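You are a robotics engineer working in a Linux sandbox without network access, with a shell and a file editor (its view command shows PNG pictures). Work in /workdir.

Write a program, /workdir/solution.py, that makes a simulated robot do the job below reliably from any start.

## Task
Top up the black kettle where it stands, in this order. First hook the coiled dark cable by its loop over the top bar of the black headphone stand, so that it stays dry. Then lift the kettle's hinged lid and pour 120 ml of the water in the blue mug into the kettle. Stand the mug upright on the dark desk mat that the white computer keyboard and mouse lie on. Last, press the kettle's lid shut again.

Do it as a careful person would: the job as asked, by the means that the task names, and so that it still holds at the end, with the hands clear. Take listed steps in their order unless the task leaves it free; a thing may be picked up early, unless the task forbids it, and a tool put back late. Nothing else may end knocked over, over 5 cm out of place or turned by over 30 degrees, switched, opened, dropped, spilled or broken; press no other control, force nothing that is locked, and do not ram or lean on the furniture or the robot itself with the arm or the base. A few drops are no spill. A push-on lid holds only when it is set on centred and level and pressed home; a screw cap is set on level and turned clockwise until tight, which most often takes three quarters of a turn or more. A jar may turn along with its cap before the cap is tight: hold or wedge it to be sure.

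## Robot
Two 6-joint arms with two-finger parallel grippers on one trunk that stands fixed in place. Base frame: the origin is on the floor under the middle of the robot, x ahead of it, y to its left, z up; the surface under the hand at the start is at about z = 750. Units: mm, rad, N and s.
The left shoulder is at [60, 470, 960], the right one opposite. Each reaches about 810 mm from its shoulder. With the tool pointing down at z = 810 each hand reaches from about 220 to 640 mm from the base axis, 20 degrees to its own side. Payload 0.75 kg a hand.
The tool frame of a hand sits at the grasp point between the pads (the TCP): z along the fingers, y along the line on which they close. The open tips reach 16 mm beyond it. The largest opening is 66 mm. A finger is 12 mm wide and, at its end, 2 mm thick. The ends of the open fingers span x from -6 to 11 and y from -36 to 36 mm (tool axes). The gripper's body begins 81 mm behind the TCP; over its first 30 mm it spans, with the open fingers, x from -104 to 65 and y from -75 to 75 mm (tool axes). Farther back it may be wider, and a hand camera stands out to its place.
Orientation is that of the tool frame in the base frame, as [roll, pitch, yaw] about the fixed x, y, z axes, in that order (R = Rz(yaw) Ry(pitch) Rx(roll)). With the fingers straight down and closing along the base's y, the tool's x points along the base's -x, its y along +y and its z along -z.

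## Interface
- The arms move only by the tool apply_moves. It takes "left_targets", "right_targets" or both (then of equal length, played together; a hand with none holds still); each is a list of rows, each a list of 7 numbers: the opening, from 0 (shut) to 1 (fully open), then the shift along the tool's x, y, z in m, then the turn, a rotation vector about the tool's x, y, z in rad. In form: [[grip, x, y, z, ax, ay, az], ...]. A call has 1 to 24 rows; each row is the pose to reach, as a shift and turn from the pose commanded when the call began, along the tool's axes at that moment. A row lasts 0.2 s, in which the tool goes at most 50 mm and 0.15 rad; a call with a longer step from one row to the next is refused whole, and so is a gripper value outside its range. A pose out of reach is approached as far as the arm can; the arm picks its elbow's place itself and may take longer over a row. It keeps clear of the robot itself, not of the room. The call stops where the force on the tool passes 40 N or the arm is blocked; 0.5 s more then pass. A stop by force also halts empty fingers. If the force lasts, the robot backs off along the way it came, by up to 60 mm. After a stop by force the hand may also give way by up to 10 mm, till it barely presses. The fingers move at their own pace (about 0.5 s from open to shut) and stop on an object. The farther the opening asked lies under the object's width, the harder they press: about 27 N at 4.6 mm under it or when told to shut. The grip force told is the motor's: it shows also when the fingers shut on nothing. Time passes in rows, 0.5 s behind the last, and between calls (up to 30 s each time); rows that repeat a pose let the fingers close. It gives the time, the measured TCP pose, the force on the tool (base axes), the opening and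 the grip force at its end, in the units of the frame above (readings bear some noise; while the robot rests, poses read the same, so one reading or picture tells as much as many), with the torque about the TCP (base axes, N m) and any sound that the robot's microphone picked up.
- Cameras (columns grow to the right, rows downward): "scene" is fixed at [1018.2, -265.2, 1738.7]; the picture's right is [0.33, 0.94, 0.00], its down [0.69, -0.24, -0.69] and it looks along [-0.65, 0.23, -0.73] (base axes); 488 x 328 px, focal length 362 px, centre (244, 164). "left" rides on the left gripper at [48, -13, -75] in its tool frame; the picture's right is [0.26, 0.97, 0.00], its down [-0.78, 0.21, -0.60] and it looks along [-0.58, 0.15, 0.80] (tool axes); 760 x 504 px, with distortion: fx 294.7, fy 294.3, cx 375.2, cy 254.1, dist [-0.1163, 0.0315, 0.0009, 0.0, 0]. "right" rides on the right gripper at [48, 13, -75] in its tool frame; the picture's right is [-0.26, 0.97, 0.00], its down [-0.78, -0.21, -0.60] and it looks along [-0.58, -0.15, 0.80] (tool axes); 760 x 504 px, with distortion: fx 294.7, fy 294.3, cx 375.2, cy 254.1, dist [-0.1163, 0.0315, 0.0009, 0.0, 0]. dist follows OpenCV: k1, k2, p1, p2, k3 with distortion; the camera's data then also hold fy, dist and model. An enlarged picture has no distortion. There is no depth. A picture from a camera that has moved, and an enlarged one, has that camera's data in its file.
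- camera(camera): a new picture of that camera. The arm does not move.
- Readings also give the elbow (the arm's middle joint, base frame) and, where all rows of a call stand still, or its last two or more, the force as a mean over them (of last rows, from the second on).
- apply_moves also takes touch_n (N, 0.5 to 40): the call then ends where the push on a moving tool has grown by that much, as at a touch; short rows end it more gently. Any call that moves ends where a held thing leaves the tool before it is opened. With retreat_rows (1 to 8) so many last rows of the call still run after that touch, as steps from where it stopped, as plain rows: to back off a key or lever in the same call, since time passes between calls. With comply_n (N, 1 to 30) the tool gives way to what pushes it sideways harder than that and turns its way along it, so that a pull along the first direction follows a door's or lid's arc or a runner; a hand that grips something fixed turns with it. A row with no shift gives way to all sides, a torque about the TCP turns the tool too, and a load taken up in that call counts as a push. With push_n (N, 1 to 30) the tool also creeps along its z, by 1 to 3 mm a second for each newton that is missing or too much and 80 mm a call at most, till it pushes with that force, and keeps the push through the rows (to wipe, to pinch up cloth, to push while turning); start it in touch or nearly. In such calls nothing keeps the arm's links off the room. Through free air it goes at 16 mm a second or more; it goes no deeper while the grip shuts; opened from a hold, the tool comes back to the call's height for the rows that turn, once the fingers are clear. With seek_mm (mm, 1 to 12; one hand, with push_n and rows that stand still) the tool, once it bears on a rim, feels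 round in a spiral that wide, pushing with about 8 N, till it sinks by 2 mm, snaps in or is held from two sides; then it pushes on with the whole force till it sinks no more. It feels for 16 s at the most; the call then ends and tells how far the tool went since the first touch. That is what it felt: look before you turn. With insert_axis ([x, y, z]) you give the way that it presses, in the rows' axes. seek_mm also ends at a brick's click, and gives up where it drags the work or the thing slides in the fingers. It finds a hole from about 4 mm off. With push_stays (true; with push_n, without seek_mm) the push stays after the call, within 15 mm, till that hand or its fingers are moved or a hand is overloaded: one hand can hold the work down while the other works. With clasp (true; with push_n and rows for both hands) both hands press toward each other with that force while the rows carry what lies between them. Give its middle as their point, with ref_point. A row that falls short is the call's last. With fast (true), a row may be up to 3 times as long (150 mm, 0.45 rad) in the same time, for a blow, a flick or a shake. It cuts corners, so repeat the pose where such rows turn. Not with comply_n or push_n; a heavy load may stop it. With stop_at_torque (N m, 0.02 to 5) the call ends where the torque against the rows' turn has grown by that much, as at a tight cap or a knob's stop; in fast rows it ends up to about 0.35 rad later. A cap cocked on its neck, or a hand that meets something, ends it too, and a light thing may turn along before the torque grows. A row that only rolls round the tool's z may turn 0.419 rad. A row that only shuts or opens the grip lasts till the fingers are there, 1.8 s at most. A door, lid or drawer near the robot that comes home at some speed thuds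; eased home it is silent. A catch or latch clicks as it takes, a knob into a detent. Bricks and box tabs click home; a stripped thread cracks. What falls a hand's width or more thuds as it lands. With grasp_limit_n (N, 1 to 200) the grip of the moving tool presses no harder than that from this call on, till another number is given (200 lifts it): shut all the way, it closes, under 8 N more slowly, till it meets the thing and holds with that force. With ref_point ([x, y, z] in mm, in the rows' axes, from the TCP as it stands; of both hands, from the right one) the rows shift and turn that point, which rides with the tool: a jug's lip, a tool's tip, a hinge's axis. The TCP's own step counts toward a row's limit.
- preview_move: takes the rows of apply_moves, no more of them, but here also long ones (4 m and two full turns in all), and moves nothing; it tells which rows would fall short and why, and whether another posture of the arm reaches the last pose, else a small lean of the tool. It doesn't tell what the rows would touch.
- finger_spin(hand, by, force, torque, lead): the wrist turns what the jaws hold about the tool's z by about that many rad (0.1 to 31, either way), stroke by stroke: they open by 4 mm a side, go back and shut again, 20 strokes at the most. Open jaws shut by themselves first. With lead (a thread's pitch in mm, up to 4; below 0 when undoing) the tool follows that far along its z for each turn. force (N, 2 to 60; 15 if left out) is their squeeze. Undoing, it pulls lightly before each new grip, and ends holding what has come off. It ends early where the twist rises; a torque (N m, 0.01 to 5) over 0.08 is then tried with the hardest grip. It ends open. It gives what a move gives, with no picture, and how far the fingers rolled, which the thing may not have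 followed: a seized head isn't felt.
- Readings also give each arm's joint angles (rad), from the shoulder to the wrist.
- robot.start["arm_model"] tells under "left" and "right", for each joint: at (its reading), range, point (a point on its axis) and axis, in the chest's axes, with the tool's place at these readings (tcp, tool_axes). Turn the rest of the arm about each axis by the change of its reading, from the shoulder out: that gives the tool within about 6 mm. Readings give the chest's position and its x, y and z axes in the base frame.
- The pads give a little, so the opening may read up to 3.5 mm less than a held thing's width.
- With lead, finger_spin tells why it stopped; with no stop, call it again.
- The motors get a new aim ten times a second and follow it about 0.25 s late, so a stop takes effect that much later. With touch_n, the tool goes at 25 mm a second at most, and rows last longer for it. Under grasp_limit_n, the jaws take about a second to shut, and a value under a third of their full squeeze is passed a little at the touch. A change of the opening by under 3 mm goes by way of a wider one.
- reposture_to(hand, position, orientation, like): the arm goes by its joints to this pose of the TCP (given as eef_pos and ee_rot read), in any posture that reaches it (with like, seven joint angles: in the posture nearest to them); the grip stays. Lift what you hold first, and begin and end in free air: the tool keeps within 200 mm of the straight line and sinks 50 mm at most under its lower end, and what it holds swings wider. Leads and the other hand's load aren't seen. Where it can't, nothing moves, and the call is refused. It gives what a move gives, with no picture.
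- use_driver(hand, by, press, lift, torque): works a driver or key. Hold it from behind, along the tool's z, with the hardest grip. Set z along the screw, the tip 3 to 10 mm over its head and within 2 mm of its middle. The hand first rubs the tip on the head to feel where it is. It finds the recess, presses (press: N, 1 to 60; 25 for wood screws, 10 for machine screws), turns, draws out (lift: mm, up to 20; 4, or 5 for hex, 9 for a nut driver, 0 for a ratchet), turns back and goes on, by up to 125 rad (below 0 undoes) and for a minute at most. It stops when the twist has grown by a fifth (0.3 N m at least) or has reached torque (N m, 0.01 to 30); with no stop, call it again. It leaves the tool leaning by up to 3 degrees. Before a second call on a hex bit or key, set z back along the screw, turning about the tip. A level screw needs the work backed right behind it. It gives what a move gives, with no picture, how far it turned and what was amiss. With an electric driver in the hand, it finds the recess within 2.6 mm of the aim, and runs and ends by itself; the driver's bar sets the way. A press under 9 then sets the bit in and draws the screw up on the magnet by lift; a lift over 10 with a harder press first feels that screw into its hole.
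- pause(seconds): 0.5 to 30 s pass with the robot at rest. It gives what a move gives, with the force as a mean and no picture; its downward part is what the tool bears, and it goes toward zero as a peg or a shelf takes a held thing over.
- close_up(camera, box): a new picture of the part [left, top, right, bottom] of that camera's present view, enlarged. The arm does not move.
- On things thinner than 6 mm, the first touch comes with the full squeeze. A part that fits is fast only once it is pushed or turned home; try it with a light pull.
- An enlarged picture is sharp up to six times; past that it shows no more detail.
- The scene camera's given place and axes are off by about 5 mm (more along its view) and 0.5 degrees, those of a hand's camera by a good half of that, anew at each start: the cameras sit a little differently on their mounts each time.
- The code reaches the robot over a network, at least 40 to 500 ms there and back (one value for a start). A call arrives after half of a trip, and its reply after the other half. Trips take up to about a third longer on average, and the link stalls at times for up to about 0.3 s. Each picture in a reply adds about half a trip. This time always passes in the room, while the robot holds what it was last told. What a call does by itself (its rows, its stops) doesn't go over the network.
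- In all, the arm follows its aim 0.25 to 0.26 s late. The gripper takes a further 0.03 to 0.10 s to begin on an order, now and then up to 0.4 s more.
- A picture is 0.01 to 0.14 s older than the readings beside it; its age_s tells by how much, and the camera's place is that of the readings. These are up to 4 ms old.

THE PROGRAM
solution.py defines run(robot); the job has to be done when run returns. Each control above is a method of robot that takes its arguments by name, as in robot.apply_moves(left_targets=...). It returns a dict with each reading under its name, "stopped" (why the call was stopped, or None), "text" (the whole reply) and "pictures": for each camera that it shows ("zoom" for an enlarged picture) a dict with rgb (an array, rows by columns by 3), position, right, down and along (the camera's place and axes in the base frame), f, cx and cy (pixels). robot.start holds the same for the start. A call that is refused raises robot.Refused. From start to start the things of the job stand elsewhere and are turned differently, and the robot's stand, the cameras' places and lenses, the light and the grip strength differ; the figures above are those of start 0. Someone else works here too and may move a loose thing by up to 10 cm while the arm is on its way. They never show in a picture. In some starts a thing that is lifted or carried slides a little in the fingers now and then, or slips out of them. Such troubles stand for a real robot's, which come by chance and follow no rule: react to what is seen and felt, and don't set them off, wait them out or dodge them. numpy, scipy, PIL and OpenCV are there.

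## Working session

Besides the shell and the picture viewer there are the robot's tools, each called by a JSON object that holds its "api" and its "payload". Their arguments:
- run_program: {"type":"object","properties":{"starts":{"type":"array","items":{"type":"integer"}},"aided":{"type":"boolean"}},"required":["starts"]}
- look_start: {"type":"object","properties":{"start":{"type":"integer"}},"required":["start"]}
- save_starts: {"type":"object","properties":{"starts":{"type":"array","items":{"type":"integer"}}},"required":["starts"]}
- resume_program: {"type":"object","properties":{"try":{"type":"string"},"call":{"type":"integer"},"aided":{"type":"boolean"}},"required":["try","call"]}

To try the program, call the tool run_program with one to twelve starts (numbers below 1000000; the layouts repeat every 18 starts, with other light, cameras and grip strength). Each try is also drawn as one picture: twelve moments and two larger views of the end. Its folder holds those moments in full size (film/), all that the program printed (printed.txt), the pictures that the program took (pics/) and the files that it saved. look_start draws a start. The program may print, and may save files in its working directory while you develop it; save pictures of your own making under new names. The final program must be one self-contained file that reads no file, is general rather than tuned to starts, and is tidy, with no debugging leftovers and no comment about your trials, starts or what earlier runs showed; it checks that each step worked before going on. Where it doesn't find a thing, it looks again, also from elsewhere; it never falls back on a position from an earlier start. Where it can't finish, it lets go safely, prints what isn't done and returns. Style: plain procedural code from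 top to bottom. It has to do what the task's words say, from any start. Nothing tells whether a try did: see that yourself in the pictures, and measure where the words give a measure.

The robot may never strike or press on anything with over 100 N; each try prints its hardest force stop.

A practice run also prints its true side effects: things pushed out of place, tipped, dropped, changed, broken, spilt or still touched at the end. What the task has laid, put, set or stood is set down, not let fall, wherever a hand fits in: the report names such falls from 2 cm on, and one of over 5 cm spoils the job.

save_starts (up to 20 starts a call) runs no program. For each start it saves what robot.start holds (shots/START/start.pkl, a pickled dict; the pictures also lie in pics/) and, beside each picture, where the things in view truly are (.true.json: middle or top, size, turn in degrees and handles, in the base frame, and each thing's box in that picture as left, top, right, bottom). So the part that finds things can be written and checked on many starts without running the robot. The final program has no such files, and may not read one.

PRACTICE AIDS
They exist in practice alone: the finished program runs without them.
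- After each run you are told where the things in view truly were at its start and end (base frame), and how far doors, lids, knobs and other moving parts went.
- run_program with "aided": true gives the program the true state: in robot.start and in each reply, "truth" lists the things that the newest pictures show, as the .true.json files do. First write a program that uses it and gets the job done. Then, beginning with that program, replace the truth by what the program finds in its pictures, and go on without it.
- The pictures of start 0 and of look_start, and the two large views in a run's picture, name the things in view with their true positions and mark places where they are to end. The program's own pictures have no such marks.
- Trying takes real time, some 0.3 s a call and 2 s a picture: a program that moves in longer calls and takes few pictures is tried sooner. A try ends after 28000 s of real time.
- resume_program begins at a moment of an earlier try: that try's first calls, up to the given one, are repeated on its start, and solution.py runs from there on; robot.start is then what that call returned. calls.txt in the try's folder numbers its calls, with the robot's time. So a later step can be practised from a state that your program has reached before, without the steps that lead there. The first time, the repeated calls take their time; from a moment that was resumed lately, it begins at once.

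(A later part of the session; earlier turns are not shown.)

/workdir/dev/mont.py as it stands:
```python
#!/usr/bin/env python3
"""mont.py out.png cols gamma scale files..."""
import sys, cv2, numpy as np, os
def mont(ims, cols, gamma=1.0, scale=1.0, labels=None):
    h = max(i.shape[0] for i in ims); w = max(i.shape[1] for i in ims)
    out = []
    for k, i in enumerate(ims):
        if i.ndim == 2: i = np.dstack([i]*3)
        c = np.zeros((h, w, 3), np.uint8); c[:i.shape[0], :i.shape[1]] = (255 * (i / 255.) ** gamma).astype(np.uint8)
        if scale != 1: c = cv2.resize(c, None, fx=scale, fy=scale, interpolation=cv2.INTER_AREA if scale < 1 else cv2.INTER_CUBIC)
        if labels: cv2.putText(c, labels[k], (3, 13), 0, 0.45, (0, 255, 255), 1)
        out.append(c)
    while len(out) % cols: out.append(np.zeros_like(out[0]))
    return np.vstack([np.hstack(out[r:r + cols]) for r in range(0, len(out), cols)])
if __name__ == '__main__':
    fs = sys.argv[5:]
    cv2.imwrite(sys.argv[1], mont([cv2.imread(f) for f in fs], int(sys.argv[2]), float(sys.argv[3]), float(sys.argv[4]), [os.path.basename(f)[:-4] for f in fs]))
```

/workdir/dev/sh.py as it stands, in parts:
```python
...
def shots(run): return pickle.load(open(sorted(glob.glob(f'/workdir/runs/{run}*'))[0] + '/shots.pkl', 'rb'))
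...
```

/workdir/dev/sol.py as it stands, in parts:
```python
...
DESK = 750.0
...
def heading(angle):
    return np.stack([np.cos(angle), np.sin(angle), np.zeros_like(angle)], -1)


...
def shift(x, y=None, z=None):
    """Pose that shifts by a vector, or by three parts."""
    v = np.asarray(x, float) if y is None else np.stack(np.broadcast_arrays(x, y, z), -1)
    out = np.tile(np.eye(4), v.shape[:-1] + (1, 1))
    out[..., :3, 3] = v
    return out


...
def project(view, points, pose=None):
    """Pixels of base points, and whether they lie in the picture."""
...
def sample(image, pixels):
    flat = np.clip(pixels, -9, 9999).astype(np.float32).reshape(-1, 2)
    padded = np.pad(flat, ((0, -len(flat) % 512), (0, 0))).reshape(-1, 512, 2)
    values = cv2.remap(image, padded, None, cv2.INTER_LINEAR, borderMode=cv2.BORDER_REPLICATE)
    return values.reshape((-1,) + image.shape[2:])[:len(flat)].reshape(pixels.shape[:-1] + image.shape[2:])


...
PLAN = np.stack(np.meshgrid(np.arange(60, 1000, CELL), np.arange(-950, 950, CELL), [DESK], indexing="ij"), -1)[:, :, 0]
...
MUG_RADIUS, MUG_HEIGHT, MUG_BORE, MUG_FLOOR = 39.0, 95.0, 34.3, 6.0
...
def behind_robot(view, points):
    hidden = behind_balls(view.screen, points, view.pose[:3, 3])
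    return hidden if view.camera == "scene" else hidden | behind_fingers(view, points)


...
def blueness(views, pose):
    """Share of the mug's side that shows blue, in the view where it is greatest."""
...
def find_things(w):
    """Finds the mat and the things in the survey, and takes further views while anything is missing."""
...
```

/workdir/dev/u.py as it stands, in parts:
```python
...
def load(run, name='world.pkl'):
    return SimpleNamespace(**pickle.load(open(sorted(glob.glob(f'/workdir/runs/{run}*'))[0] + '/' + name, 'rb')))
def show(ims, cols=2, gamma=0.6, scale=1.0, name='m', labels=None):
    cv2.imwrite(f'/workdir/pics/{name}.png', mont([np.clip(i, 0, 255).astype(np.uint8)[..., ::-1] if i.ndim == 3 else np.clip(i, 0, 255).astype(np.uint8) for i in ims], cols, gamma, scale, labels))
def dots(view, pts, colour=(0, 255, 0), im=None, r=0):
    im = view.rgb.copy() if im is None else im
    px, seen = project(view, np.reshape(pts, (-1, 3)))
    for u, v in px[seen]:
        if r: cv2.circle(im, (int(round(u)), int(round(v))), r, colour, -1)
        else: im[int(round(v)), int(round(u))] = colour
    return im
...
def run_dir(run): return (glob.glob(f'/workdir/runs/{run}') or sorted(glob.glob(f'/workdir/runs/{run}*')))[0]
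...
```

```bash
cd /workdir/dev; cat p8_mug.py
```

```text
# ---------------------------------------------------------------- the mug

TOP_UP, RIM_OPENING, TIPPING = 120.0, 44.0, 5.5 * DEG
FLOW = 0.21   # ml a second that run over the lip, for each (ml that stand above it) ** 1.5


def rim_holds(lean=28 * DEG):
    """Poses of the mug in the tool's axes when its wall is pinched from a slant, with either finger inside."""
    around, side = grid(np.arange(40, 321, 20), (-90, 90))
    return (shift(4.8, 34.3 * np.sign(side), -11.5) @ turn(Y, np.pi - lean) @ turn(Z, -side - around)
            @ shift(0, 0, -MUG_HEIGHT))


def pouring(w, arm, choices, tilts):
    """The mug's poses as it tips; a choice is the bearing, the lip's angle from the handle and the lip's least height.
    To spare the arm's reach, the lip stays nearer to the shoulder until the water runs."""
    toward, lip, least = np.moveaxis(np.asarray(choices)[..., None], -2, 0)
    above = np.maximum(np.interp(tilts, np.array([30, 45, 60, 80]) * DEG, (88, 62, 44, 30)), least)
    mouth = placed(w.things["kettle"], np.array([[-17, 0, RIM]]))[0]
    nearer = np.interp(tilts - tilts[0], np.array([0, 8, 16]) * DEG, (40, 16, 2))[:, None] * unit((arm.shoulder - mouth) * [1, 1, 0])
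    return (shift(mouth + nearer) @ turn(Z, toward) @ shift(-11 - 0.12 * above, 0, above)
            @ turn(Y, tilts) @ shift(-MUG_BORE - 2, 0, -MUG_HEIGHT) @ turn(Z, -lip))


def hidden_share(w, arm, q, mugs):
    """Share of the held mug that the arm hides from the scene camera."""
    points = placed(mugs, np.array([(x, y, z) for x, y in ((30, 0), (-30, 0), (0, 30), (0, -30)) for z in (5, 75)]))
    return behind_balls(arm_balls(arm, q), points, w.whole["scene"].pose[:3, 3]).mean(-1)


def pourings(w, arm, holds, tilts, count, near=None):
    """For poses of the mug in the hand: the best worth of pouring from it, and the choice for that, perhaps near another.
    A lip aside from the fingers lets the mug swivel, most of all toward the line of the fingers."""
    toward, aside, least = grid(np.arange(0, 360, 8), np.arange(-48, 49, 12), np.array([30, 55, 80, 105]) / DEG)
    best = np.full(len(holds), -np.inf), np.zeros((len(holds), 3))
    for k, (hold, tool) in enumerate(zip(holds, inverse(holds))):
        choices = np.column_stack([toward, wrap(np.arctan2(tool[1, 3], tool[0, 3]) + np.pi + aside), least])
        mugs = pouring(w, arm, choices, tilts)
        q, room = joint_path(arm, mugs @ tool)
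        liking = -np.where(aside * hold[1, 3] > 0, 3, 0.6) * aside ** 2 - (least / 170) ** 2
        worth = liking + 1.5 * ease(room, 16 * DEG) + ease(np.abs(choices[:, 1]) - 30 * DEG, 20 * DEG)
        if near is not None:
            worth -= 0.6 * np.abs(wrap(choices - near)[:, :2]).sum(1)
        tried = ranked(worth, count)
        if len(tried):
            load = SimpleNamespace(name="mug", pose=hold)
            total = (worth[tried] + 1.5 * ease(clearance(w, arm, q[tried], 14, touched=["kettle"], load=load).min(-1) - 6, 25)
                     + ease(clearance(w, arm, q[tried], 14, load=load).min(-1) - 2, 10)
                     - hidden_share(w, arm, q[tried, -2], mugs[tried, -2]) ** 2)
            best[0][k], best[1][k] = total.max(), choices[tried[total.argmax()]]
    return best


def places_at(w, arm, spots):
    """Poses for standing the mug at those of some spots that are free, and the worth of each."""
    spots = np.column_stack([spots[:, :2], surface_height(w, spots)])
    poses = (shift(spots)[:, None] @ turn(Z, np.arange(0, 360, 20) * DEG)).reshape(-1, 4, 4)
    worth = (ease(room_left(w, arm, carried(poses, LOADS["mug"]), ["desk", "mug"]) - 8, 25)
             + 0.5 * ease(np.abs((poses[:, :3, 3] - w.mat.edge) @ w.mat.inward) - MUG_RADIUS, 50))
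    return poses[np.isfinite(worth)], worth[np.isfinite(worth)]


def on_mat(w, arm):
    along = np.arange(w.mat.ends[0] + 70, w.mat.ends[1] - 70, 30)[:, None] * np.cross(Z, w.mat.inward)
    return places_at(w, arm, np.vstack([w.mat.edge + depth * w.mat.inward + along for depth in (60, 75, 95)]))


def on_desk(w, arm, width):
    """Places between the robot and the mat, up to some way to either side."""
    spots = np.array(list(product((242, 265, 290, 320, 355, 395, 435, 475), range(-width, width + 1, 30), [DESK])))
    return places_at(w, arm, spots[(spots - w.mat.edge) @ w.mat.inward < 0])


def settings(w, arm, holds, places):
    """For poses of the mug in the hand: the best worth of standing it on one of the places, and its pose there."""
    poses = places[0] @ inverse(holds)[:, None]
    q, room = joint_path(arm, np.stack([shift(0, 0, 70) @ poses, poses], 2))
    worth = places[1] + ease(room, 20 * DEG)
    best = np.full(len(holds), -np.inf), np.zeros((len(holds), 4, 4))
    for k in range(len(holds)):
        tried = ranked(worth[k], 40)
        if len(tried):
            total = worth[k, tried] + ease(clearance(w, arm, q[k, tried], RIM_OPENING, ["desk"], skip=["mug"]).min(-1) - 8, 25)
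            best[0][k], best[1][k] = total.max(), places[0][tried[total.argmax()]]
    return best


def takings(w, arm, mugs):
    """For poses of the standing mug: the worth of taking it up in each of the rim holds."""
    q, room = joint_path(arm, shift(0, 0, np.array([0.0, 45, 95])) @ mugs[..., None, None, :, :] @ inverse(rim_holds())[:, None])
    worth, able = ease(room, 14 * DEG), room > 0
    worth[able] += ease(clearance(w, arm, q[able][:, ::2], RIM_OPENING, skip=["mug"]).min(-1) - 4, 20)
    return worth


def relays(w, taker, uses):
    """Places between the arms from which one can take the mug, with their worth; uses: that of each hold afterwards."""
    poses, worth = on_desk(w, taker, 180)
    worth = worth + (takings(w, taker, poses) + uses).max(-1)
    return poses[np.isfinite(worth)], worth[np.isfinite(worth)]


def toward_mat(w, arm):
    """Places for an arm to leave the mug: on the mat, or else where the other arm can take it there."""
    other = other_arm(w, arm)
    direct, relayed = on_mat(w, arm), relays(w, other, settings(w, other, rim_holds(), on_mat(w, other))[0] - 0.8)
    return np.vstack([direct[0], relayed[0]]), np.r_[direct[1], relayed[1]]


def water_in(level, tilt):
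    """Millilitres in the tilted mug when the water stands at this level in its middle."""
    across = np.arange(0.25 - MUG_BORE, MUG_BORE, 0.5)
    depth = np.maximum(np.asarray(level)[..., None] - MUG_FLOOR + across * np.tan(tilt)[..., None], 0)
    return depth @ np.sqrt(MUG_BORE ** 2 - across ** 2) / 1000


def water_kept(tilt):
    return water_in(MUG_HEIGHT - MUG_BORE * np.tan(tilt), tilt)


def tilt_to_keep(water):
    """The tilt at which so many ml stand level with the lip."""
    tilts = np.arange(85, 20, -0.5) * DEG
    return np.interp(water, water_kept(tilts), tilts)


def left_after(water, tilts):
    """Millilitres that stay in the mug when it goes through tilts, one a row."""
    for before, after in zip(tilts, tilts[1:]):
        for share in np.arange(0.05, 1, 0.1):
            water = water - 0.02 * FLOW * np.maximum(water - water_kept(before + share * (after - before)), 0) ** 1.5
    return water


def sweep_to_keep(water, keep, first):
    """Tilts, one a row, that tip the mug from a first tilt and bring it back with so many ml left."""
    ramp = np.linspace(0, 1, 2 + int((tilt_to_keep(keep) - first) / TIPPING))
    rise = np.r_[ramp, np.ones(int(np.clip((water - keep) / 15, 0, 3))), ramp[-2::-1]]
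    peaks = np.arange(85 * DEG, first, -0.5 * DEG)
    return first + rise * (np.interp(keep, left_after(water, first + np.outer(rise, peaks - first)), peaks) - first)


def gauge(w, arm):
    """Looks into the standing mug from a slant, finds its place and gives the millilitres in it."""
    for bearings in (range(0, 360, 30), range(15, 360, 30), (60, 90, 120), (240, 270, 300), (150, 180, 210)):
        view = watch(w, arm, w.things["mug"][:3, 3] + MUG_HEIGHT * Z, 80, (52, 58), bearings)
        if view and not confirm(w, "mug", view):
            look_for(w, arm, "mug")
        elif view:
            view = zoom_on(w, arm.hand, w.things["mug"][:3, 3] + 55 * Z, 70)
            mug, rim, _ = fit_mug(view, w.things["mug"], (8, 4, 2, 1), (0.03, 0.03))
            level = water_level(view, mug)
            if level and rim > 0.3 and tilt_of(mug) < 6 * DEG:
                return water_in(level, 0.0)
    raise RuntimeError("the water in the mug can't be seen")


def side_views(w, arm, mug):
    """Enlarged views of the held mug, as many as are asked for: the scene camera's and, if it is tilted, the free hand's."""
    centre, free = (mug @ shift(MUG.middle))[:3, 3], other_arm(w, arm)
    yield zoom_on(w, "scene", centre, 85)
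    if tilt_of(mug) > 20 * DEG:
        view = watch(w, free, centre, 260, (5, 20, 35)) and zoom_on(w, free.hand, centre, 85)
        rest(w, free)
        yield view


def seat_mug(w, arm):
    """Fits the way that the mug sits in the fingers, with its tilt as seen from the side; tells whether it could.
    It may swivel between the pads, but can hardly rock."""
    view, middle = take(w, arm.hand), shift(0, 0, MUG_HEIGHT - 10)
    guess = w.things["mug"] = view.tool @ arm.load.pose
    if arm.width < EMPTY:
        return False
    tilts, pads = (0.15, 0.004), view.tool[:3, 1]
    for side in filter(None, side_views(w, arm, guess)):
        fits = [fit_mug(side, guess, (20, 12, 6, 3, 1.5, 1)[first:], (0.15, 0.05), pads) for first in range(4)]
        mug, _, share = max(fits, key=lambda fit: fit[2])
        if share > 0.3 and abs(mug[:3, 2] @ pads) < 0.1:
            guess, tilts = shift((guess @ middle - mug @ middle)[:3, 3]) @ by_handle(side, mug), (0.003, 0.003)
            break
    for reaches in ((10, 6, 3, 1.5), (20, 15, 10, 6, 3, 1.5)):
        mug, rim, _ = fit_mug(view, guess, reaches, tilts, pads)
        if rim > 0.25:
            w.things["mug"] = by_handle(view, mug)
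            arm.load.pose = inverse(view.tool) @ w.things["mug"]
            return True
    return False


def release_mug(w, arm, standing):
    """Opens the fingers and lifts them off the mug, which stands at about this pose."""
    grip(w, arm, RIM_OPENING)
    arm.load, w.things["mug"] = None, standing
    glide(w, arm, shift(0, 0, 70) @ tool_now(arm), 8)


def check_hold(w, arm):
    """Like seat_mug; if the fingers are empty, it also looks for where the mug has landed."""
    seated = seat_mug(w, arm)
    if arm.width < EMPTY:
        release_mug(w, arm, shift(*w.things["mug"][:2, 3], DESK))
        look_for(w, arm, "mug")
    return seated and arm.load is not None


def held_well(arm):
    """Whether the rim still lies behind the grasp point."""
    return (arm.load.pose @ shift(0, 0, MUG_HEIGHT))[2, 3] < 1


def take_mug(w, arm, uses):
    """Pinches the mug's rim and lifts it; uses: the worth of each of the rim holds for what follows."""
    for _ in range(5):
        worth = takings(w, arm, w.things["mug"]) + uses
        if not np.isfinite(worth.max()):
            return False
        arm.opening = RIM_OPENING
        if close_in(w, arm, "mug", shift(0, 0, np.array([95.0, 42, 0])) @ inverse(rim_holds()[worth.argmax()])):
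            standing, hold = w.things["mug"], inverse(tool_now(arm)) @ w.things["mug"]
            if 3.5 < grip(w, arm, 0) < 13:
                arm.load = SimpleNamespace(name="mug", pose=hold)
                glide(w, arm, shift(0, 0, 18) @ tool_now(arm), 4)
                if seat_mug(w, arm) and not glide(w, arm, shift(0, 0, 40) @ righted(w.things["mug"]) @ inverse(arm.load.pose), 8):
                    if seat_mug(w, arm):
                        return True
                if arm.width > EMPTY:
                    glide(w, arm, standing @ inverse(arm.load.pose), 4, learn=False)
            release_mug(w, arm, standing)
        look_for(w, arm, "mug")
    raise RuntimeError("the mug can't be taken up")


def set_mug(w, arm, places):
    """Stands the held mug on one of the places, rather a near one, and takes the hand off it."""
    for _ in range(4):
        far, turned = gap(places[0], righted(w.things["mug"]))
        (worth,), (place,) = settings(w, arm, arm.load.pose[None], (places[0], places[1] - far / 900 - turned / 10))
        arrived = np.isfinite(worth) and travel(w, arm, joints_for(arm, shift(0, 0, 60) @ place @ inverse(arm.load.pose))[0], 18)
        check_hold(w, arm)
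        if arm.load and arrived:
            arrived = not glide(w, arm, shift(0, 0, 16) @ place @ inverse(arm.load.pose), 8)
            check_hold(w, arm)
        if arm.load and arrived:
            if glide(w, arm, shift(0, 0, -6) @ place @ inverse(arm.load.pose), 2.5, learn=False) != "out of reach":
                release_mug(w, arm, place)
        if not arm.load:
            return
    raise RuntimeError("there is no way to set the mug down")


def kettle_stays(w, arm):
    """Whether the open kettle is still where it was, as the scene camera or else the free hand sees it."""
    kettle, lid = w.things["kettle"], w.lid
    view = from_afar(w, "kettle", 40)
    if not (view and fit_kettle(w, view) and w.lid > LID_WIDE and gap(kettle, w.things["kettle"])[0] < 15):
        w.things["kettle"], w.lid = kettle, lid
        see_lid(w, other_arm(w, arm))
        rest(w, other_arm(w, arm))
    if w.lid < LID_WIDE:
        raise RuntimeError("the kettle's lid has fallen")
    if gap(kettle, w.things["kettle"])[0] > 15:
        return False
    w.things["kettle"], w.lid = kettle, lid
    return True


def over_kettle(w, arm, tilts, choice):
    """Brings the mug to the kettle's mouth at the first tilt, in legs, as it may shift in the fingers.
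    Gives the choice of `pouring`, or None if the mug had better be taken anew."""
    least = None
    for _ in range(7):
        planned = arm.load.pose
        (worth,), (choice,) = pourings(w, arm, planned[None], tilts, 400, choice)
        least = least or min(worth - 1, -2)
        goal = joints_for(arm, pouring(w, arm, choice, tilts)[0] @ inverse(planned))[0]
        path = route(w, arm, goal) if worth > least and held_well(arm) else None
        if path is None:
            return None
        tilt = tilt_of(w.things["mug"])
        steep = mug_tilt(arm, path) > max(tilt + 20 * DEG, 27 * DEG)
        stopped = follow(w, arm, path[:steep.argmax()] if steep.any() else path, 18 if tilt < 20 * DEG else 10)
        if not check_hold(w, arm):
            return None
        if kettle_stays(w, arm) and not stopped and not steep.any() and tilt_of(inverse(planned) @ arm.load.pose) < 4 * DEG:
            return choice
    return None


def pour(w, arm, tilts, water, goal):
    """Pours till `goal` ml are left, in brisk sweeps, as a stream that dies away would cling to the mug's side.
    The second sweep makes up for how the mug has shifted during the first. Tells whether all were made."""
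    choice, tools = None, []
    for keep in [(water + goal) / 2, goal] if water - goal > 75 else [goal]:
        choice = over_kettle(w, arm, tilts, choice)
        if choice is None:
            return False
        water = left_after(water, [tilt_of(tool @ arm.load.pose) for tool in tools])
        tools = pouring(w, arm, choice, sweep_to_keep(water, keep, tilts[0])) @ inverse(arm.load.pose)
        path, room = joint_path(arm, tools)
        if room < -3 * DEG or glide(w, arm, tools[0], 5):
            return False
        note(w, w.robot.pause(seconds=1.5))
        if play(w, arm, path[1:]):
            glide(w, arm, tools[0], 30)
            return False
    return True


def take_to_pour(w, tilts):
    """Takes the mug with the arm that pours best, if need be from a better place; gives the arm and where it may leave the mug."""
    near, ways = nearest_arm(w, "mug"), []
    for arm in w.arms.values():
        ends = toward_mat(w, arm)
        uses = 2 * pourings(w, arm, rim_holds(24 * DEG), tilts, 150)[0] + settings(w, arm, rim_holds(), ends)[0]
        ways.append(((takings(w, arm, w.things["mug"]) + uses).max(), arm, uses, ends, None))
        places = relays(w, arm, uses)
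        worth = takings(w, near, w.things["mug"]) + settings(w, near, rim_holds(), places)[0]
        ways.append((worth.max() - 0.6, arm, uses, ends, places))
    worth, arm, uses, ends, places = max(ways, key=lambda way: way[0])
    if not np.isfinite(worth):
        raise RuntimeError("neither arm can pour into the kettle")
    if places:
        move_mug(w, near, places)
    rest(w, other_arm(w, arm))
    see_lid(w, arm)
    if w.lid < LID_WIDE:
        open_lid(w)
    return (arm, ends) if take_mug(w, arm, uses) else (None, None)


def move_mug(w, arm, places):
    rest(w, other_arm(w, arm))
    if take_mug(w, arm, settings(w, arm, rim_holds(), places)[0]):
        set_mug(w, arm, places)


def top_up(w):
    full = water = gauge(w, nearest_arm(w, "mug"))
    if full < TOP_UP + 15:
        raise RuntimeError("there is too little water in the mug")
    tilts = np.linspace(min(tilt_to_keep(full) - 7 * DEG, 42 * DEG), tilt_to_keep(full - TOP_UP) + 6 * DEG, 5)
    for _ in range(6):
        arm, ends = take_to_pour(w, tilts)
        if arm:
            poured = pour(w, arm, tilts, water, full - TOP_UP)
            if arm.load:
                set_mug(w, arm, ends if poured and held_well(arm) else on_desk(w, arm, 420))
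            water = gauge(w, arm)
        if full - water > TOP_UP - 8:
            print(f"poured {full - water:.0f} ml")
            return
    raise RuntimeError(f"only {full - water:.0f} ml are poured")


def mug_to_mat(w):
    for _ in range(4):
        if (w.things["mug"][:3, 3] - w.mat.edge) @ w.mat.inward > MUG_RADIUS:
            return
        worths = {hand: (takings(w, arm, w.things["mug"]) + settings(w, arm, rim_holds(), toward_mat(w, arm))[0]).max()
                  for hand, arm in w.arms.items()}
        arm = w.arms[max(worths, key=worths.get)]
        move_mug(w, arm, toward_mat(w, arm))
        gauge(w, arm)
    raise RuntimeError("the mug doesn't get onto the mat")
```

```bash
cd /workdir/dev; cat > t91.py <<'E'
from u import *
import sol
S = pickle.load(open(run_dir('031_start3') + '/shots.pkl', 'rb'))
print([(v.call, v.camera, v.rgb.shape) for v in S if v.call > 100])
ims=[]
for v in S:
    if 104 <= v.call <= 124:
        pose = shift(430.1, 185.5, DESK)
        facing = np.arctan2(*(v.pose[:3, 3] - pose[:3, 3])[1::-1])
        side = pose[:3, 3] + np.vstack([MUG_RADIUS * heading(facing + np.linspace(-0.7, 0.7, 5)) + z * Z for z in (30, 50, 70)])
        px, seen = project(v, side)
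        c = sample(v.rgb, px).astype(float)
        print(v.call, v.camera, seen.mean(), np.median(c, 0), blueness([v], pose))
        ims.append(cv2.resize(dots(v, side, r=2), (760, 504)))
show(ims[:9], 3, 0.7, 0.6)
E
python t91.py
```

```text
[(102, 'left', (504, 760, 3)), (103, 'scene', (328, 488, 3)), (105, 'left', (504, 760, 3)), (106, 'scene', (328, 488, 3)), (108, 'left', (504, 760, 3)), (109, 'scene', (328, 488, 3)), (111, 'left', (504, 760, 3)), (112, 'scene', (328, 488, 3)), (114, 'left', (504, 760, 3)), (115, 'scene', (328, 488, 3)), (117, 'left', (504, 760, 3)), (118, 'scene', (328, 488, 3)), (120, 'left', (504, 760, 3)), (121, 'scene', (328, 488, 3)), (123, 'left', (504, 760, 3)), (124, 'scene', (328, 488, 3)), (126, 'scene', (328, 488, 3)), (127, 'scene', (328, 488, 3)), (128, 'scene', (328, 488, 3)), (129, 'scene', (328, 488, 3)), (130, 'scene', (328, 488, 3)), (131, 'scene', (328, 488, 3))]
105 left 1.0 [57. 42. 45.] 0.13333333333333333
106 scene 1.0 [40. 31. 27.] 0.13333333333333333
108 left 1.0 [55. 42. 48.] 0.06666666666666667
109 scene 1.0 [40. 30. 27.] 0.13333333333333333
111 left 1.0 [41. 33. 44.] 0.0
112 scene 1.0 [40. 31. 26.] 0.13333333333333333
114 left 0.9333333333333333 [39. 33. 45.] 0.0
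115 scene 1.0 [40. 31. 27.] 0.13333333333333333
117 left 0.6 [41. 32. 39.] 0.0
118 scene 1.0 [40. 31. 27.] 0.13333333333333333
120 left 1.0 [43. 34. 42.] 0.0
121 scene 1.0 [40. 30. 27.] 0.13333333333333333
123 left 1.0 [46. 34. 40.] 0.06666666666666667
124 scene 1.0 [41. 32. 27.] 0.13333333333333333
```

View /workdir/pics/m.png

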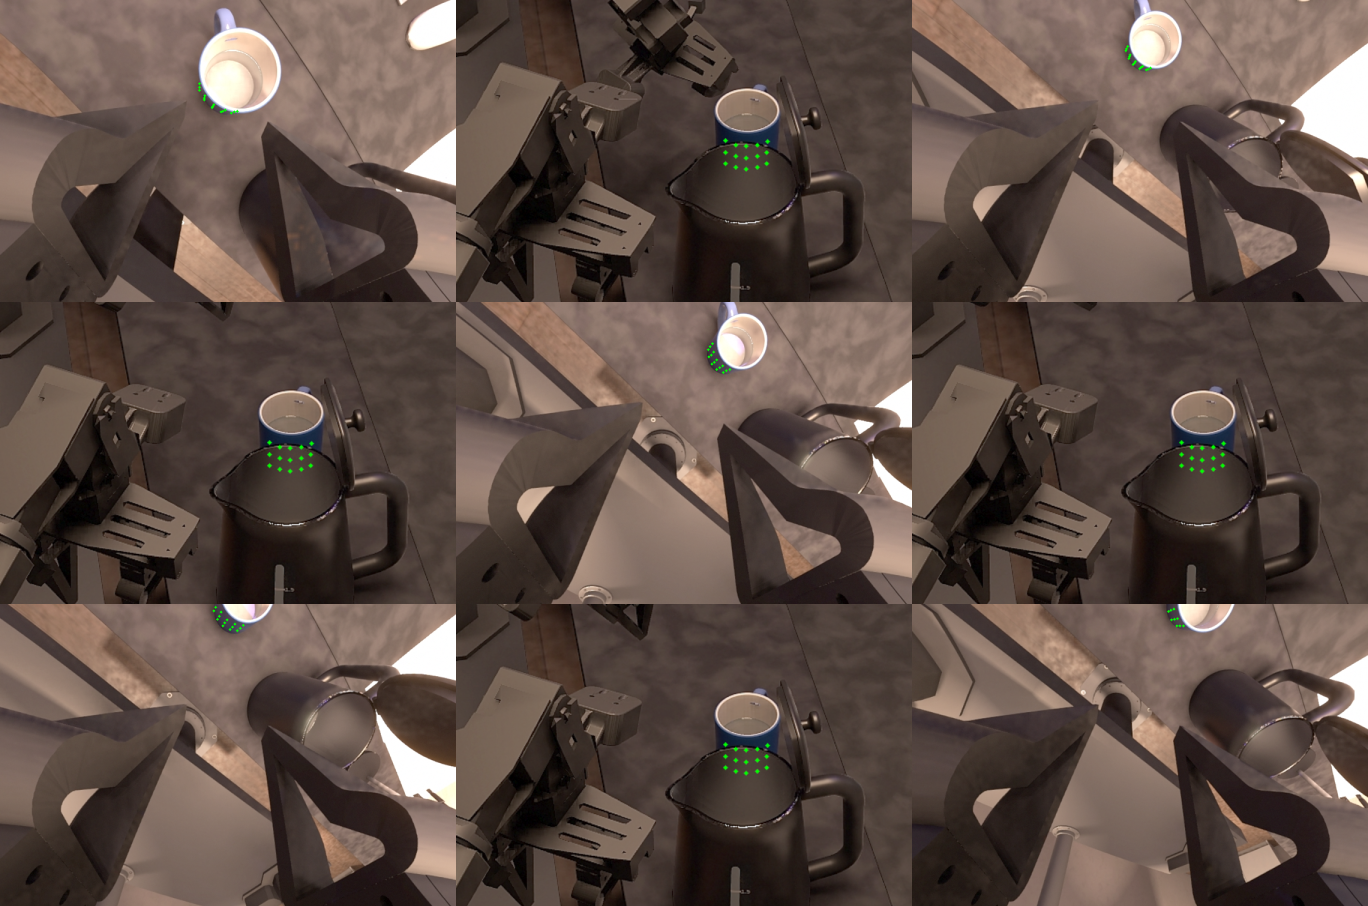

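```bash
cd /workdir/dev; cat p2_calib.py
```

```text
# ---------------------------------------------------------------- pictures

def take(w, camera, box=None):
    """A new view: the picture with its lens and the camera's true pose."""
    reply = w.robot.camera(camera=camera) if box is None else w.robot.close_up(camera=camera, box=box)
    picture = note(w, reply)["pictures"][camera if box is None else "zoom"]
    given = shift(picture["position"])
    given[:3, :3] = Rotation.from_matrix(np.column_stack([picture[k] for k in ("right", "down", "along")])).as_matrix()
    view = SimpleNamespace(camera=camera, rgb=picture["rgb"], given=given, f=picture["f"], cache={},
                           fy=picture.get("fy", picture["f"]), cx=picture["cx"] - 0.5, cy=picture["cy"] - 0.5,
                           dist=np.array(picture.get("dist", np.zeros(5))),
                           screen=np.vstack([in_the_way(arm, camera) for arm in w.arms.values()]))
    if camera != "scene":
        arm = w.arms[camera]
        view.motors, view.width = arm.motors, arm.width
        view.on_tool = w.on_tool[camera]
    locate_view(w, view)
    return view


def locate_view(w, view):
    if view.camera == "scene":
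        view.pose = view.given @ w.scene_error
    else:
        arm = w.arms[view.camera]
        view.tool = true_tool(arm, view.motors, view.given @ inverse(view.on_tool), arm.offsets)
        view.pose = view.tool @ view.on_tool @ arm.mount


def project(view, points, pose=None):
    """Pixels of base points, and whether they lie in the picture."""
    pose = view.pose if pose is None else pose
    local = (points - pose[:3, 3]) @ pose[:3, :3]
    depth = np.maximum(local[..., 2], 1.0)
    x, y = local[..., 0] / depth, local[..., 1] / depth
    if view.dist.any():
        k1, k2, p1, p2, k3 = view.dist
        r2 = x * x + y * y
        scale = 1 + r2 * (k1 + r2 * (k2 + r2 * k3))
        x, y = (x * scale + 2 * p1 * x * y + p2 * (r2 + 2 * x * x), y * scale + p1 * (r2 + 2 * y * y) + 2 * p2 * x * y)
    u, v = view.cx + view.f * x, view.cy + view.fy * y
    height, width = view.rgb.shape[:2]
    return np.stack([u, v], -1), (depth > 1) & (u >= 0) & (v >= 0) & (u <= width - 1) & (v <= height - 1)


def rays_of(view, pixels):
    """Directions of pixels in the camera's axes."""
    lens = np.array([[view.f, 0, view.cx], [0, view.fy, view.cy], [0, 0, 1]])
    flat = cv2.undistortPointsIter(np.reshape(pixels, (-1, 1, 2)).astype(float), lens, view.dist, None, None,
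                                   (cv2.TERM_CRITERIA_COUNT, 20, 0))[:, 0]
    return np.column_stack([flat, np.ones(len(flat))])


def on_level(pose, rays, height):
    """Where a camera's rays meet a level plane."""
    way = rays @ pose[:3, :3].T
    return pose[:3, 3] + way * ((height - pose[2, 3]) / way[:, 2])[:, None]


def sample(image, pixels):
    flat = np.clip(pixels, -9, 9999).astype(np.float32).reshape(-1, 2)
    padded = np.pad(flat, ((0, -len(flat) % 512), (0, 0))).reshape(-1, 512, 2)
    values = cv2.remap(image, padded, None, cv2.INTER_LINEAR, borderMode=cv2.BORDER_REPLICATE)
    return values.reshape((-1,) + image.shape[2:])[:len(flat)].reshape(pixels.shape[:-1] + image.shape[2:])


def blur(image, sigma):
    return cv2.GaussianBlur(np.asarray(image, np.float32), (0, 0), sigma)


def zoom_on(w, camera, centre, radius):
    """An enlarged view of a ball around a base point; None if the camera doesn't see it."""
    whole = SimpleNamespace(**vars(w.whole[camera]))
    if camera != "scene":
        arm = w.arms[camera]
        whole.pose = tool_now(arm) @ w.on_tool[camera] @ arm.mount
    else:
        locate_view(w, whole)
    pixels, seen = project(whole, centre + radius * np.vstack([np.zeros(3), np.eye(3), -np.eye(3)]))
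    if not seen[0]:
        return None
    size = np.array(whole.rgb.shape[1::-1], float)
    half = size / 2 * np.clip(np.abs(pixels - pixels[0]).max() * 2 / size[1], 1 / 6, 1)
    middle = np.clip(pixels[0], half, size - half)
    return take(w, camera, np.r_[middle - half, middle + half].tolist())


# ---------------------------------------------------------------- the desk as a map, and calibration

CELL = 2.0
PLAN = np.stack(np.meshgrid(np.arange(60, 1000, CELL), np.arange(-950, 950, CELL), [DESK], indexing="ij"), -1)[:, :, 0]
MAT_THICKNESS, MAT_DEPTH = 3.0, 320.0


def from_above(views, pose=None):
    """The views laid on the desk's plane, and where they cover it."""
    total, count = 0, 0
    for view in views:
        pixels, seen = project(view, PLAN, pose)
        total = total + sample(view.rgb, pixels) * seen[..., None].astype(np.float32)
        count = count + seen
    return total / np.maximum(count, 1)[..., None], count > 0


def cell_of(points):
    return tuple(np.clip(np.round((points[..., k] - PLAN[0, 0, k]) / CELL).astype(int), 0, PLAN.shape[k] - 1) for k in (0, 1))


def band(image, known, fine, coarse):
    shade = np.log(image.mean(-1) + 3) * known
    return (blur(shade, fine) / (blur(known, fine) + 1e-6) - blur(shade, coarse) / (blur(known, coarse) + 1e-6)) * known


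def leather(image, known):
    """The faint pattern of the desk's cover, blanked wherever something else shows."""
    other = (np.abs(band(image, known, 1, 3)) > 0.06) | (image.mean(-1) > 170) | ~known
    plain = ~ndimage.maximum_filter(other, 7)
    return np.clip(band(image, plain, 1, 6), -0.1, 0.1).astype(np.float32), plain


def match_patches(pattern, plain, chart, reach, least):
    """Desk points of a view's patches, where the map has them, and how alike they are."""
    half, found = 16, []
    edge = half + reach
    usable = (ndimage.uniform_filter(plain * 1.0, 2 * half) > 0.7) & (ndimage.uniform_filter(chart[1] * 1.0, 2 * half) > 0.3)
    for i, j in product(range(edge, pattern.shape[0] - edge, 12), range(edge, pattern.shape[1] - edge, 12)):
        patch = pattern[i - half:i + half + 1, j - half:j + half + 1]
        if not usable[i, j] or patch.std() < 0.006:
            continue
        alike = cv2.matchTemplate(chart[0][i - edge:i + edge + 1, j - edge:j + edge + 1], patch, cv2.TM_CCORR_NORMED)
        _, best, _, (v, u) = cv2.minMaxLoc(alike)
        if best > least and min(u, v) > 0 and max(u, v) < 2 * reach:
            peak = [u + peak_offset(*alike[u - 1:u + 2, v]), v + peak_offset(*alike[u, v - 1:v + 2]), reach]
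            found.append(np.r_[PLAN[i, j], PLAN[i, j] + CELL * (np.array(peak) - reach), best])
    found = np.reshape(found, (-1, 7))
    return found[:, :3], found[:, 3:6], found[:, 6]


def peak_offset(before, at, after):
    return 0.5 * (before - after) / np.minimum(before - 2 * at + after, -1e-9)


def agreeing(eye, seen, mapped, alike):
    """The largest set of matches that one small turn of the camera explains."""
    a, b = unit(seen - eye), unit(mapped - eye)
    best = np.zeros(len(a), bool)
    for pair in np.random.default_rng(0).integers(len(a), size=(200, 2)):
        if np.linalg.norm(a[pair[0]] - a[pair[1]]) > 0.05:
            spin = Rotation.align_vectors(b[pair], a[pair])[0]
            fits = np.linalg.norm(spin.apply(a) - b, axis=1) < 0.02
            if spin.magnitude() < 0.2 and alike[fits].sum() > alike[best].sum():
                best = fits
    return best


def register(w, view, stages=((36, 0.5, 8), (8, 0.5, 3), (4, 0.6, 2))):
    """Matches a hand's view to the map: the camera's pose, its rays and their points on the map."""
    pose, x = view.pose, np.zeros(6)
    for reach, least, tolerance in stages:
        seen, mapped, alike = match_patches(*leather(*from_above([view], pose)), w.chart, reach, least)
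        keep = agreeing(pose[:3, 3], seen, mapped, alike) if reach > 20 and len(seen) else alike > 0
        if keep.sum() < 10:
            return None
        rays, mapped = placed(inverse(pose), seen[keep]), mapped[keep]

        def errors(x):
            return (on_level(view.pose @ twist(x), rays, DESK) - mapped)[:, :2].ravel()
        for outlier in (20 * tolerance if reach > 20 else tolerance, tolerance / 2):
            x = least_squares(errors, x, [0.1] * 3 + [30] * 3, outlier, 4)
        pose = view.pose @ twist(x)
    good = np.linalg.norm(errors(x).reshape(-1, 2), axis=1) < tolerance
    return (pose, rays[good], mapped[good]) if good.sum() >= 40 and good.mean() > 0.5 else None


def surface_height(w, points):
    if w.mat is None:
        return np.full(len(points), DESK)
    return DESK + MAT_THICKNESS * ((points - w.mat.edge) @ w.mat.inward > 0)


def calibrate(w):
    """Fits the joints' offsets and the three cameras' mounts to all matches; gives the misfit in mm."""
    spread = np.r_[[0.008] * 3, 4, 4, 7, np.tile(np.r_[np.array([0.5, 0.6, 0.6, 2.5, 2, 3]) * DEG, [0.005] * 3, 2.5, 2.5, 4], 2)]
    scene = w.whole["scene"].given
    sets = []
    for view, rays, mapped in w.matches:
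        pick = np.linspace(0, len(rays) - 1, min(len(rays), 70)).astype(int)
        sets.append((view, rays[pick], placed(inverse(scene), mapped[pick]), surface_height(w, mapped[pick])))

    def adopt(x):
        w.scene_error = twist(x[:6])
        for arm, part in zip(w.arms.values(), x[6:].reshape(2, 12)):
            arm.offsets, arm.mount = part[:6].copy(), twist(part[6:])

    def errors(x):
        adopt(x)
        out = []
        for view, rays, scene_rays, height in sets:
            locate_view(w, view)
            out.append((on_level(view.pose, rays, height) - on_level(scene @ w.scene_error, scene_rays, height))[:, :2])
        return np.concatenate(out).ravel() / 4
    x = least_squares(errors, least_squares(errors, np.zeros(30), spread, 100, 2), spread, 0.7, 4)
    misfit = 4 * np.median(np.abs(errors(x)))
    for view in w.views:
        locate_view(w, view)
    return misfit


def aimed(position, target, roll):
    """Tool poses at positions, pointing at targets; at roll 0 the camera is on the robot's side."""
    way = unit(np.asarray(target, float) - position)
    tilt = turn(unit(np.cross(-Z, way)), np.arccos(np.clip(-way[..., 2], -1, 1)))
    return shift(position) @ tilt @ turn(Z, roll) @ turn(Y, np.pi)


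def joint_line(a, b):
    return np.linspace(a, b, int(np.abs(b - a).max() / (2 * DEG)) + 2)


def rest_joints(arm):
    """Folded over the robot's own base, out of the scene camera's way."""
    inward = arm.side * 55 * DEG
    spot = arm.shoulder + 200 * heading(inward) + 200 * Z
    return joints_for(arm, aimed(spot, spot - Z, inward))[0]


# Right hand's place (x, y, z), the desk point that it aims at (x, y) and its roll in degrees; the left is its mirror image.
SURVEY = [((300, -200, 1110), (340, -200), 20), ((420, -200, 1110), (400, 0), 110), ((330, -120, 1110), (520, 0), -20),
          ((440, -340, 1110), (360, -260), -90), ((400, -520, 1110), (400, -350), 80), ((290, -400, 1110), (480, -400), 0)]
SURVEY_MORE = [((420, -250, 1100), (420, -100), 60), ((350, -250, 1100), (300, -50), -40), ((450, -380, 1100), (480, -200), 120)]


def scan_desk(w):
    """The scene camera's enlarged views of the part of the desk that the arms reach."""
    size, views = np.array(w.whole["scene"].rgb.shape[1::-1]), []
    pixels, seen = project(w.whole["scene"], PLAN[90:380:10, 125:-125:10])
    for corner in 0.32 * np.array(list(product(range(3), range(3)))):
        low, high = corner * size, (corner + 0.36) * size
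        if (seen & (pixels > low).all(-1) & (pixels < high).all(-1)).sum() > 10:
            views.append(take(w, "scene", np.r_[low, high].tolist()))
    return views


def survey(w):
    """Maps the desk with the scene camera, looks it over with both hands and calibrates them."""
    for arm in w.arms.values():
        anchor(w, arm)
        follow(w, arm, joint_line(joints_now(arm), rest_joints(arm)), 45)
    w.whole["scene"] = take(w, "scene")
    w.views = scan_desk(w)
    w.chart = leather(*from_above(w.views))
    for arm in w.arms.values():
        mirror, matched = np.array([1, arm.side, 1]), 0
        for number, (spot, target, roll) in enumerate(SURVEY + SURVEY_MORE):
            if number >= len(SURVEY) and matched >= 5:
                break
            goal = joints_for(arm, aimed(mirror * spot, mirror * (*target, DESK), arm.side * roll * DEG))[0]
            follow(w, arm, joint_line(joints_now(arm), goal), 45)
            view = w.whole[arm.hand] = take(w, arm.hand)
            w.views.append(view)
            found = register(w, view)
            if found:
                w.matches.append((view, *found[1:]))
                matched += 1
        follow(w, arm, joint_line(joints_now(arm), rest_joints(arm)), 45)
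        if matched < 3:
            raise RuntimeError(f"the {arm.hand} hand's pictures can't be matched to the desk")
    if calibrate(w) > 2.5:
        raise RuntimeError("the arms can't be calibrated")


def make_world(robot):
    w = SimpleNamespace(robot=robot, arms={hand: make_arm(robot.start, hand) for hand in HANDS}, scene_error=np.eye(4),
                        on_tool={}, whole={}, views=[], matches=[], chart=None, mat=None, things={}, lid=0.0)
    note(w, robot.start)
    for hand, arm in w.arms.items():
        picture = robot.start["pictures"][hand]
        given = shift(picture["position"])
        given[:3, :3] = Rotation.from_matrix(np.column_stack([picture[k] for k in ("right", "down", "along")])).as_matrix()
        w.on_tool[hand] = inverse(arm.read) @ given
    return w
```

```bash
cd /workdir; ls runs | wc -l; ls runs | tail -70 | tr '\n' ' '; du -sh runs; df -h /workdir | tail -1; python - <<'E'
import json,glob,collections
c=collections.Counter()
for f in glob.glob('/workdir/shots/*/pics/*scene*.true.json'):
    d=json.load(open(f))
    items = d if isinstance(d,list) else d.get('things', d)
    for t in items: c[t['name'] if isinstance(t,dict) else t]+=1
print(c)
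E
```

```text
86
016_start2 017_start0 017_start17 017_start7 018_start17 019_start17 020_start17 021_start7 022_start7 023_start0 023_start1 023_start11 023_start17 023_start3 023_start5 024_start0 024_start10 024_start12 024_start13 024_start14 024_start6 024_start8 024_start9 025_start19 025_start20 025_start21 025_start22 025_start25 025_start33 025_start34 025_start35 026_start16 026_start18 026_start23 026_start28 026_start29 026_start37 026_start43 026_start53 027_start18 028_start29 029_start29 030_start38 030_start39 030_start40 030_start42 030_start44 030_start45 030_start48 030_start49 031_start1 031_start2 031_start3 031_start4 031_start6 031_start8 032_start6 033_start1 033_start2 033_start4 033_start6 034_start4 034_start6 034_start8 034_start9 035_start18 035_start25 035_start6 035_start8 035_start9 16G	runs
/dev/vda        252G   18G   65G  22% /
Counter({'headphone stand': 31, 'coiled cable': 18, 'kettle lid': 18, 'mug': 18, 'kettle': 18, 'desk mat': 18, 'kettle switch': 16})
```

```bash
cd /workdir/dev; cat > t92.py <<'E'
from u import *
seen_starts = set()
for d in sorted(glob.glob('/workdir/runs/0[23]*'))[::-1]:
    st = int(d.split('start')[1])
    if st in seen_starts or not os.path.exists(d + '/find_things.pkl'): continue
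    try: w = SimpleNamespace(**pickle.load(open(d + '/find_things.pkl', 'rb')))
    except Exception as e: print(d, e); continue
    seen_starts.add(st); out = []
    for cam in ('scene', 'left', 'right'):
        vs = [v for v in w.views if v.camera == cam]
        desk = np.vstack([sample(v.rgb, px)[ok] for v in vs for px, ok in [project(v, PLAN[100:250:5, 200:-200:5].reshape(-1, 3))]]).astype(float)
        m = np.median(desk, 0)
        sides = []
        for v in vs:
            pose = w.things['mug']
            facing = np.arctan2(*(v.pose[:3, 3] - pose[:3, 3])[1::-1])
            side = pose[:3, 3] + np.vstack([MUG_RADIUS * heading(facing + np.linspace(-0.7, 0.7, 5)) + z * Z for z in (30, 50, 70)])
            px, ok = project(v, side)
            if ok.all() and np.hypot(*(v.pose - pose)[:2, 3]) > 90 and not behind_robot(v, side).any(): sides.append(np.median(sample(v.rgb, px).astype(float), 0))
        s = max(sides, key=lambda s: s[2] / s[0]) if sides else np.full(3, np.nan)
        out.append(f"{cam[0]} desk {m[0]:3.0f} {m[1]:3.0f} {m[2]:3.0f} B/R {m[2]/m[0]:.2f} mug {s[2]/s[0]:.2f} rel {s[2]/s[0]*m[0]/m[2]:.2f}")
    print(st, ' | '.join(out))
E
python t92.py
```

```text
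9 s desk  37  27  23 B/R 0.62 mug 6.25 rel 10.05 | l desk  76  59  52 B/R 0.68 mug 3.20 rel 4.68 | r desk  68  52  45 B/R 0.66 mug 0.69 rel 1.04
8 s desk  68  53  47 B/R 0.69 mug 4.29 rel 6.20 | l desk  74  60  57 B/R 0.77 mug 3.62 rel 4.69 | r desk  68  52  45 B/R 0.66 mug 0.67 rel 1.01
6 s desk  52  41  36 B/R 0.69 mug 3.82 rel 5.52 | l desk  80  63  57 B/R 0.71 mug 3.28 rel 4.60 | r desk  65  51  45 B/R 0.69 mug 3.16 rel 4.56
25 s desk  31  24  22 B/R 0.71 mug 8.00 rel 11.27 | l desk  77  62  57 B/R 0.74 mug 4.91 rel 6.63 | r desk  64  51  46 B/R 0.72 mug 3.85 rel 5.35
18 s desk  55  43  39 B/R 0.71 mug 4.91 rel 6.92 | l desk  79  61  54 B/R 0.68 mug 3.38 rel 4.95 | r desk  59  47  43 B/R 0.73 mug 3.76 rel 5.17
4 s desk  61  48  43 B/R 0.70 mug 3.50 rel 4.97 | l desk  71  55  48 B/R 0.68 mug 3.67 rel 5.42 | r desk  67  50  43 B/R 0.64 mug 3.21 rel 5.00
2 s desk  63  49  46 B/R 0.73 mug 4.69 rel 6.43 | l desk  80  63  55 B/R 0.69 mug 4.36 rel 6.34 | r desk  58  47  43 B/R 0.74 mug 3.38 rel 4.57
1 s desk  68  50  44 B/R 0.65 mug 2.84 rel 4.39 | l desk  61  47  41 B/R 0.67 mug 4.50 rel 6.70 | r desk  67  52  47 B/R 0.70 mug 3.56 rel 5.07
3 s desk  46  34  31 B/R 0.67 mug 0.74 rel 1.11 | l desk  96  73  65 B/R 0.68 mug 3.00 rel 4.43 | r desk  60  47  42 B/R 0.70 mug 0.84 rel 1.21
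49 s desk  58  45  40 B/R 0.69 mug 4.91 rel 7.12 | l desk  81  63  55 B/R 0.68 mug 4.75 rel 7.00 | r desk  69  52  44 B/R 0.64 mug 3.33 rel 5.23
48 s desk  55  41  36 B/R 0.65 mug 6.29 rel 9.60 | l desk  71  53  46 B/R 0.65 mug 3.36 rel 5.19 | r desk  64  50  44 B/R 0.69 mug 3.71 rel 5.40
45 s desk  57  44  39 B/R 0.68 mug 2.58 rel 3.77 | l desk  81  65  59 B/R 0.73 mug 3.31 rel 4.55 | r desk  58  46  41 B/R 0.71 mug 0.76 rel 1.08
44 s desk  59  45  40 B/R 0.68 mug 4.00 rel 5.90 | l desk  83  64  57 B/R 0.69 mug 3.57 rel 5.20 | r desk  73  57  51 B/R 0.70 mug 0.68 rel 0.97
42 s desk  40  31  28 B/R 0.70 mug 3.44 rel 4.92 | l desk  64  49  44 B/R 0.69 mug 3.36 rel 4.88 | r desk  68  52  47 B/R 0.69 mug 3.10 rel 4.48
40 s desk  62  48  44 B/R 0.71 mug 4.33 rel 6.11 | l desk  75  56  48 B/R 0.64 mug 3.67 rel 5.73 | r desk  61  47  40 B/R 0.66 mug 3.24 rel 4.94
39 s desk  59  45  41 B/R 0.69 mug 4.64 rel 6.67 | l desk  74  58  53 B/R 0.72 mug 3.70 rel 5.17 | r desk  63  47  41 B/R 0.65 mug 0.79 rel 1.22
38 s desk  46  34  30 B/R 0.65 mug 7.60 rel 11.65 | l desk  87  66  58 B/R 0.67 mug 4.21 rel 6.32 | r desk  64  49  43 B/R 0.67 mug 2.67 rel 3.97
53 s desk  75  57  50 B/R 0.67 mug 3.30 rel 4.95 | l desk  81  64  58 B/R 0.72 mug 2.95 rel 4.12 | r desk  64  49  43 B/R 0.67 mug 3.26 rel 4.86
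43 s desk  67  51  44 B/R 0.66 mug 2.72 rel 4.15 | l desk  81  64  58 B/R 0.72 mug 5.00 rel 6.98 | r desk  65  51  46 B/R 0.71 mug 3.83 rel 5.42
37 s desk  71  56  51 B/R 0.72 mug 4.07 rel 5.66 | l desk  84  65  57 B/R 0.68 mug 3.75 rel 5.53 | r desk  65  50  44 B/R 0.68 mug 3.11 rel 4.60
29 s desk  57  47  44 B/R 0.77 mug 5.60 rel 7.25 | l desk  72  55  48 B/R 0.67 mug 1.03 rel 1.55 | r desk  69  49  41 B/R 0.59 mug 2.64 rel 4.45
28 s desk  67  54  50 B/R 0.75 mug 5.82 rel 7.80 | l desk  82  62  54 B/R 0.66 mug 4.15 rel 6.31 | r desk  70  55  50 B/R 0.71 mug 3.14 rel 4.40
23 s desk  67  53  46 B/R 0.69 mug 3.46 rel 5.04 | l desk  77  59  53 B/R 0.69 mug 3.75 rel 5.45 | r desk  77  59  50 B/R 0.65 mug 2.76 rel 4.26
16 s desk  72  57  52 B/R 0.72 mug 3.40 rel 4.71 | l desk  75  59  53 B/R 0.71 mug 3.11 rel 4.40 | r desk  51  39  33 B/R 0.65 mug 0.70 rel 1.08
35 s desk  34  26  22 B/R 0.65 mug 2.00 rel 3.09 | l desk  74  58  52 B/R 0.70 mug 3.00 rel 4.27 | r desk  62  48  43 B/R 0.69 mug 3.69 rel 5.32
34 s desk  70  54  48 B/R 0.69 mug 3.50 rel 5.10 | l desk  72  58  53 B/R 0.74 mug 3.53 rel 4.80 | r desk  63  49  42 B/R 0.67 mug 2.89 rel 4.33
33 s desk  63  48  43 B/R 0.68 mug 3.73 rel 5.47 | l desk  81  65  60 B/R 0.74 mug 3.93 rel 5.30 | r desk  67  48  41 B/R 0.61 mug 3.62 rel 5.91
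22 s desk  70  56  51 B/R 0.73 mug 1.33 rel 1.83 | l desk  63  50  44 B/R 0.70 mug 4.00 rel 5.73 | r desk  61  49  46 B/R 0.75 mug 3.50 rel 4.64
21 s desk  61  52  48 B/R 0.79 mug 4.08 rel 5.18 | l desk  80  61  53 B/R 0.66 mug 3.60 rel 5.43 | r desk  62  48  42 B/R 0.68 mug 0.76 rel 1.12
20 s desk  73  57  51 B/R 0.70 mug 3.61 rel 5.17 | l desk  72  54  47 B/R 0.65 mug 5.00 rel 7.66 | r desk  75  58  52 B/R 0.69 mug 1.55 rel 2.23
19 s desk  63  46  40 B/R 0.63 mug 3.38 rel 5.32 | l desk  72  57  52 B/R 0.72 mug 4.09 rel 5.66 | r desk  67  48  42 B/R 0.63 mug 2.58 rel 4.11
14 s desk  70  54  49 B/R 0.70 mug 4.00 rel 5.71 | l desk  82  66  60 B/R 0.73 mug 3.85 rel 5.26 | r desk  62  49  43 B/R 0.69 mug 0.79 rel 1.13
13 s desk  62  49  44 B/R 0.71 mug 3.81 rel 5.37 | l desk  67  52  46 B/R 0.69 mug 5.56 rel 8.09 | r desk  67  52  45 B/R 0.67 mug 3.73 rel 5.56
12 s desk  60  45  38 B/R 0.63 mug 3.73 rel 5.89 | l desk  79  63  57 B/R 0.72 mug 3.46 rel 4.80 | r desk  64  52  47 B/R 0.73 mug 3.81 rel 5.19
10 s desk  41  33  29 B/R 0.71 mug 4.17 rel 5.89 | l desk  86  65  59 B/R 0.69 mug 3.81 rel 5.56 | r desk  65  50  43 B/R 0.66 mug 2.81 rel 4.25
0 s desk  59  47  42 B/R 0.71 mug 4.07 rel 5.72 | l desk  86  69  63 B/R 0.73 mug 4.25 rel 5.80 | r desk  59  46  40 B/R 0.68 mug 3.37 rel 4.97Traceback (most recent call last):
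  File "/workdir/dev/t92.py", line 19, in <module>
    if ok.all() and np.hypot(*(v.pose - pose)[:2, 3]) > 90 and not behind_robot(v, side).any(): sides.append(np.median(sample(v.rgb, px).astype(float), 0))
                                                                   ~~~~~~~~~~~~^^^^^^^^^
  File "/workdir/dev/sol.py", line 646, in behind_robot
    hidden = behind_balls(view.screen, points, view.pose[:3, 3])
                          ^^^^^^^^^^^
AttributeError: 'types.SimpleNamespace' object has no attribute 'screen'
```

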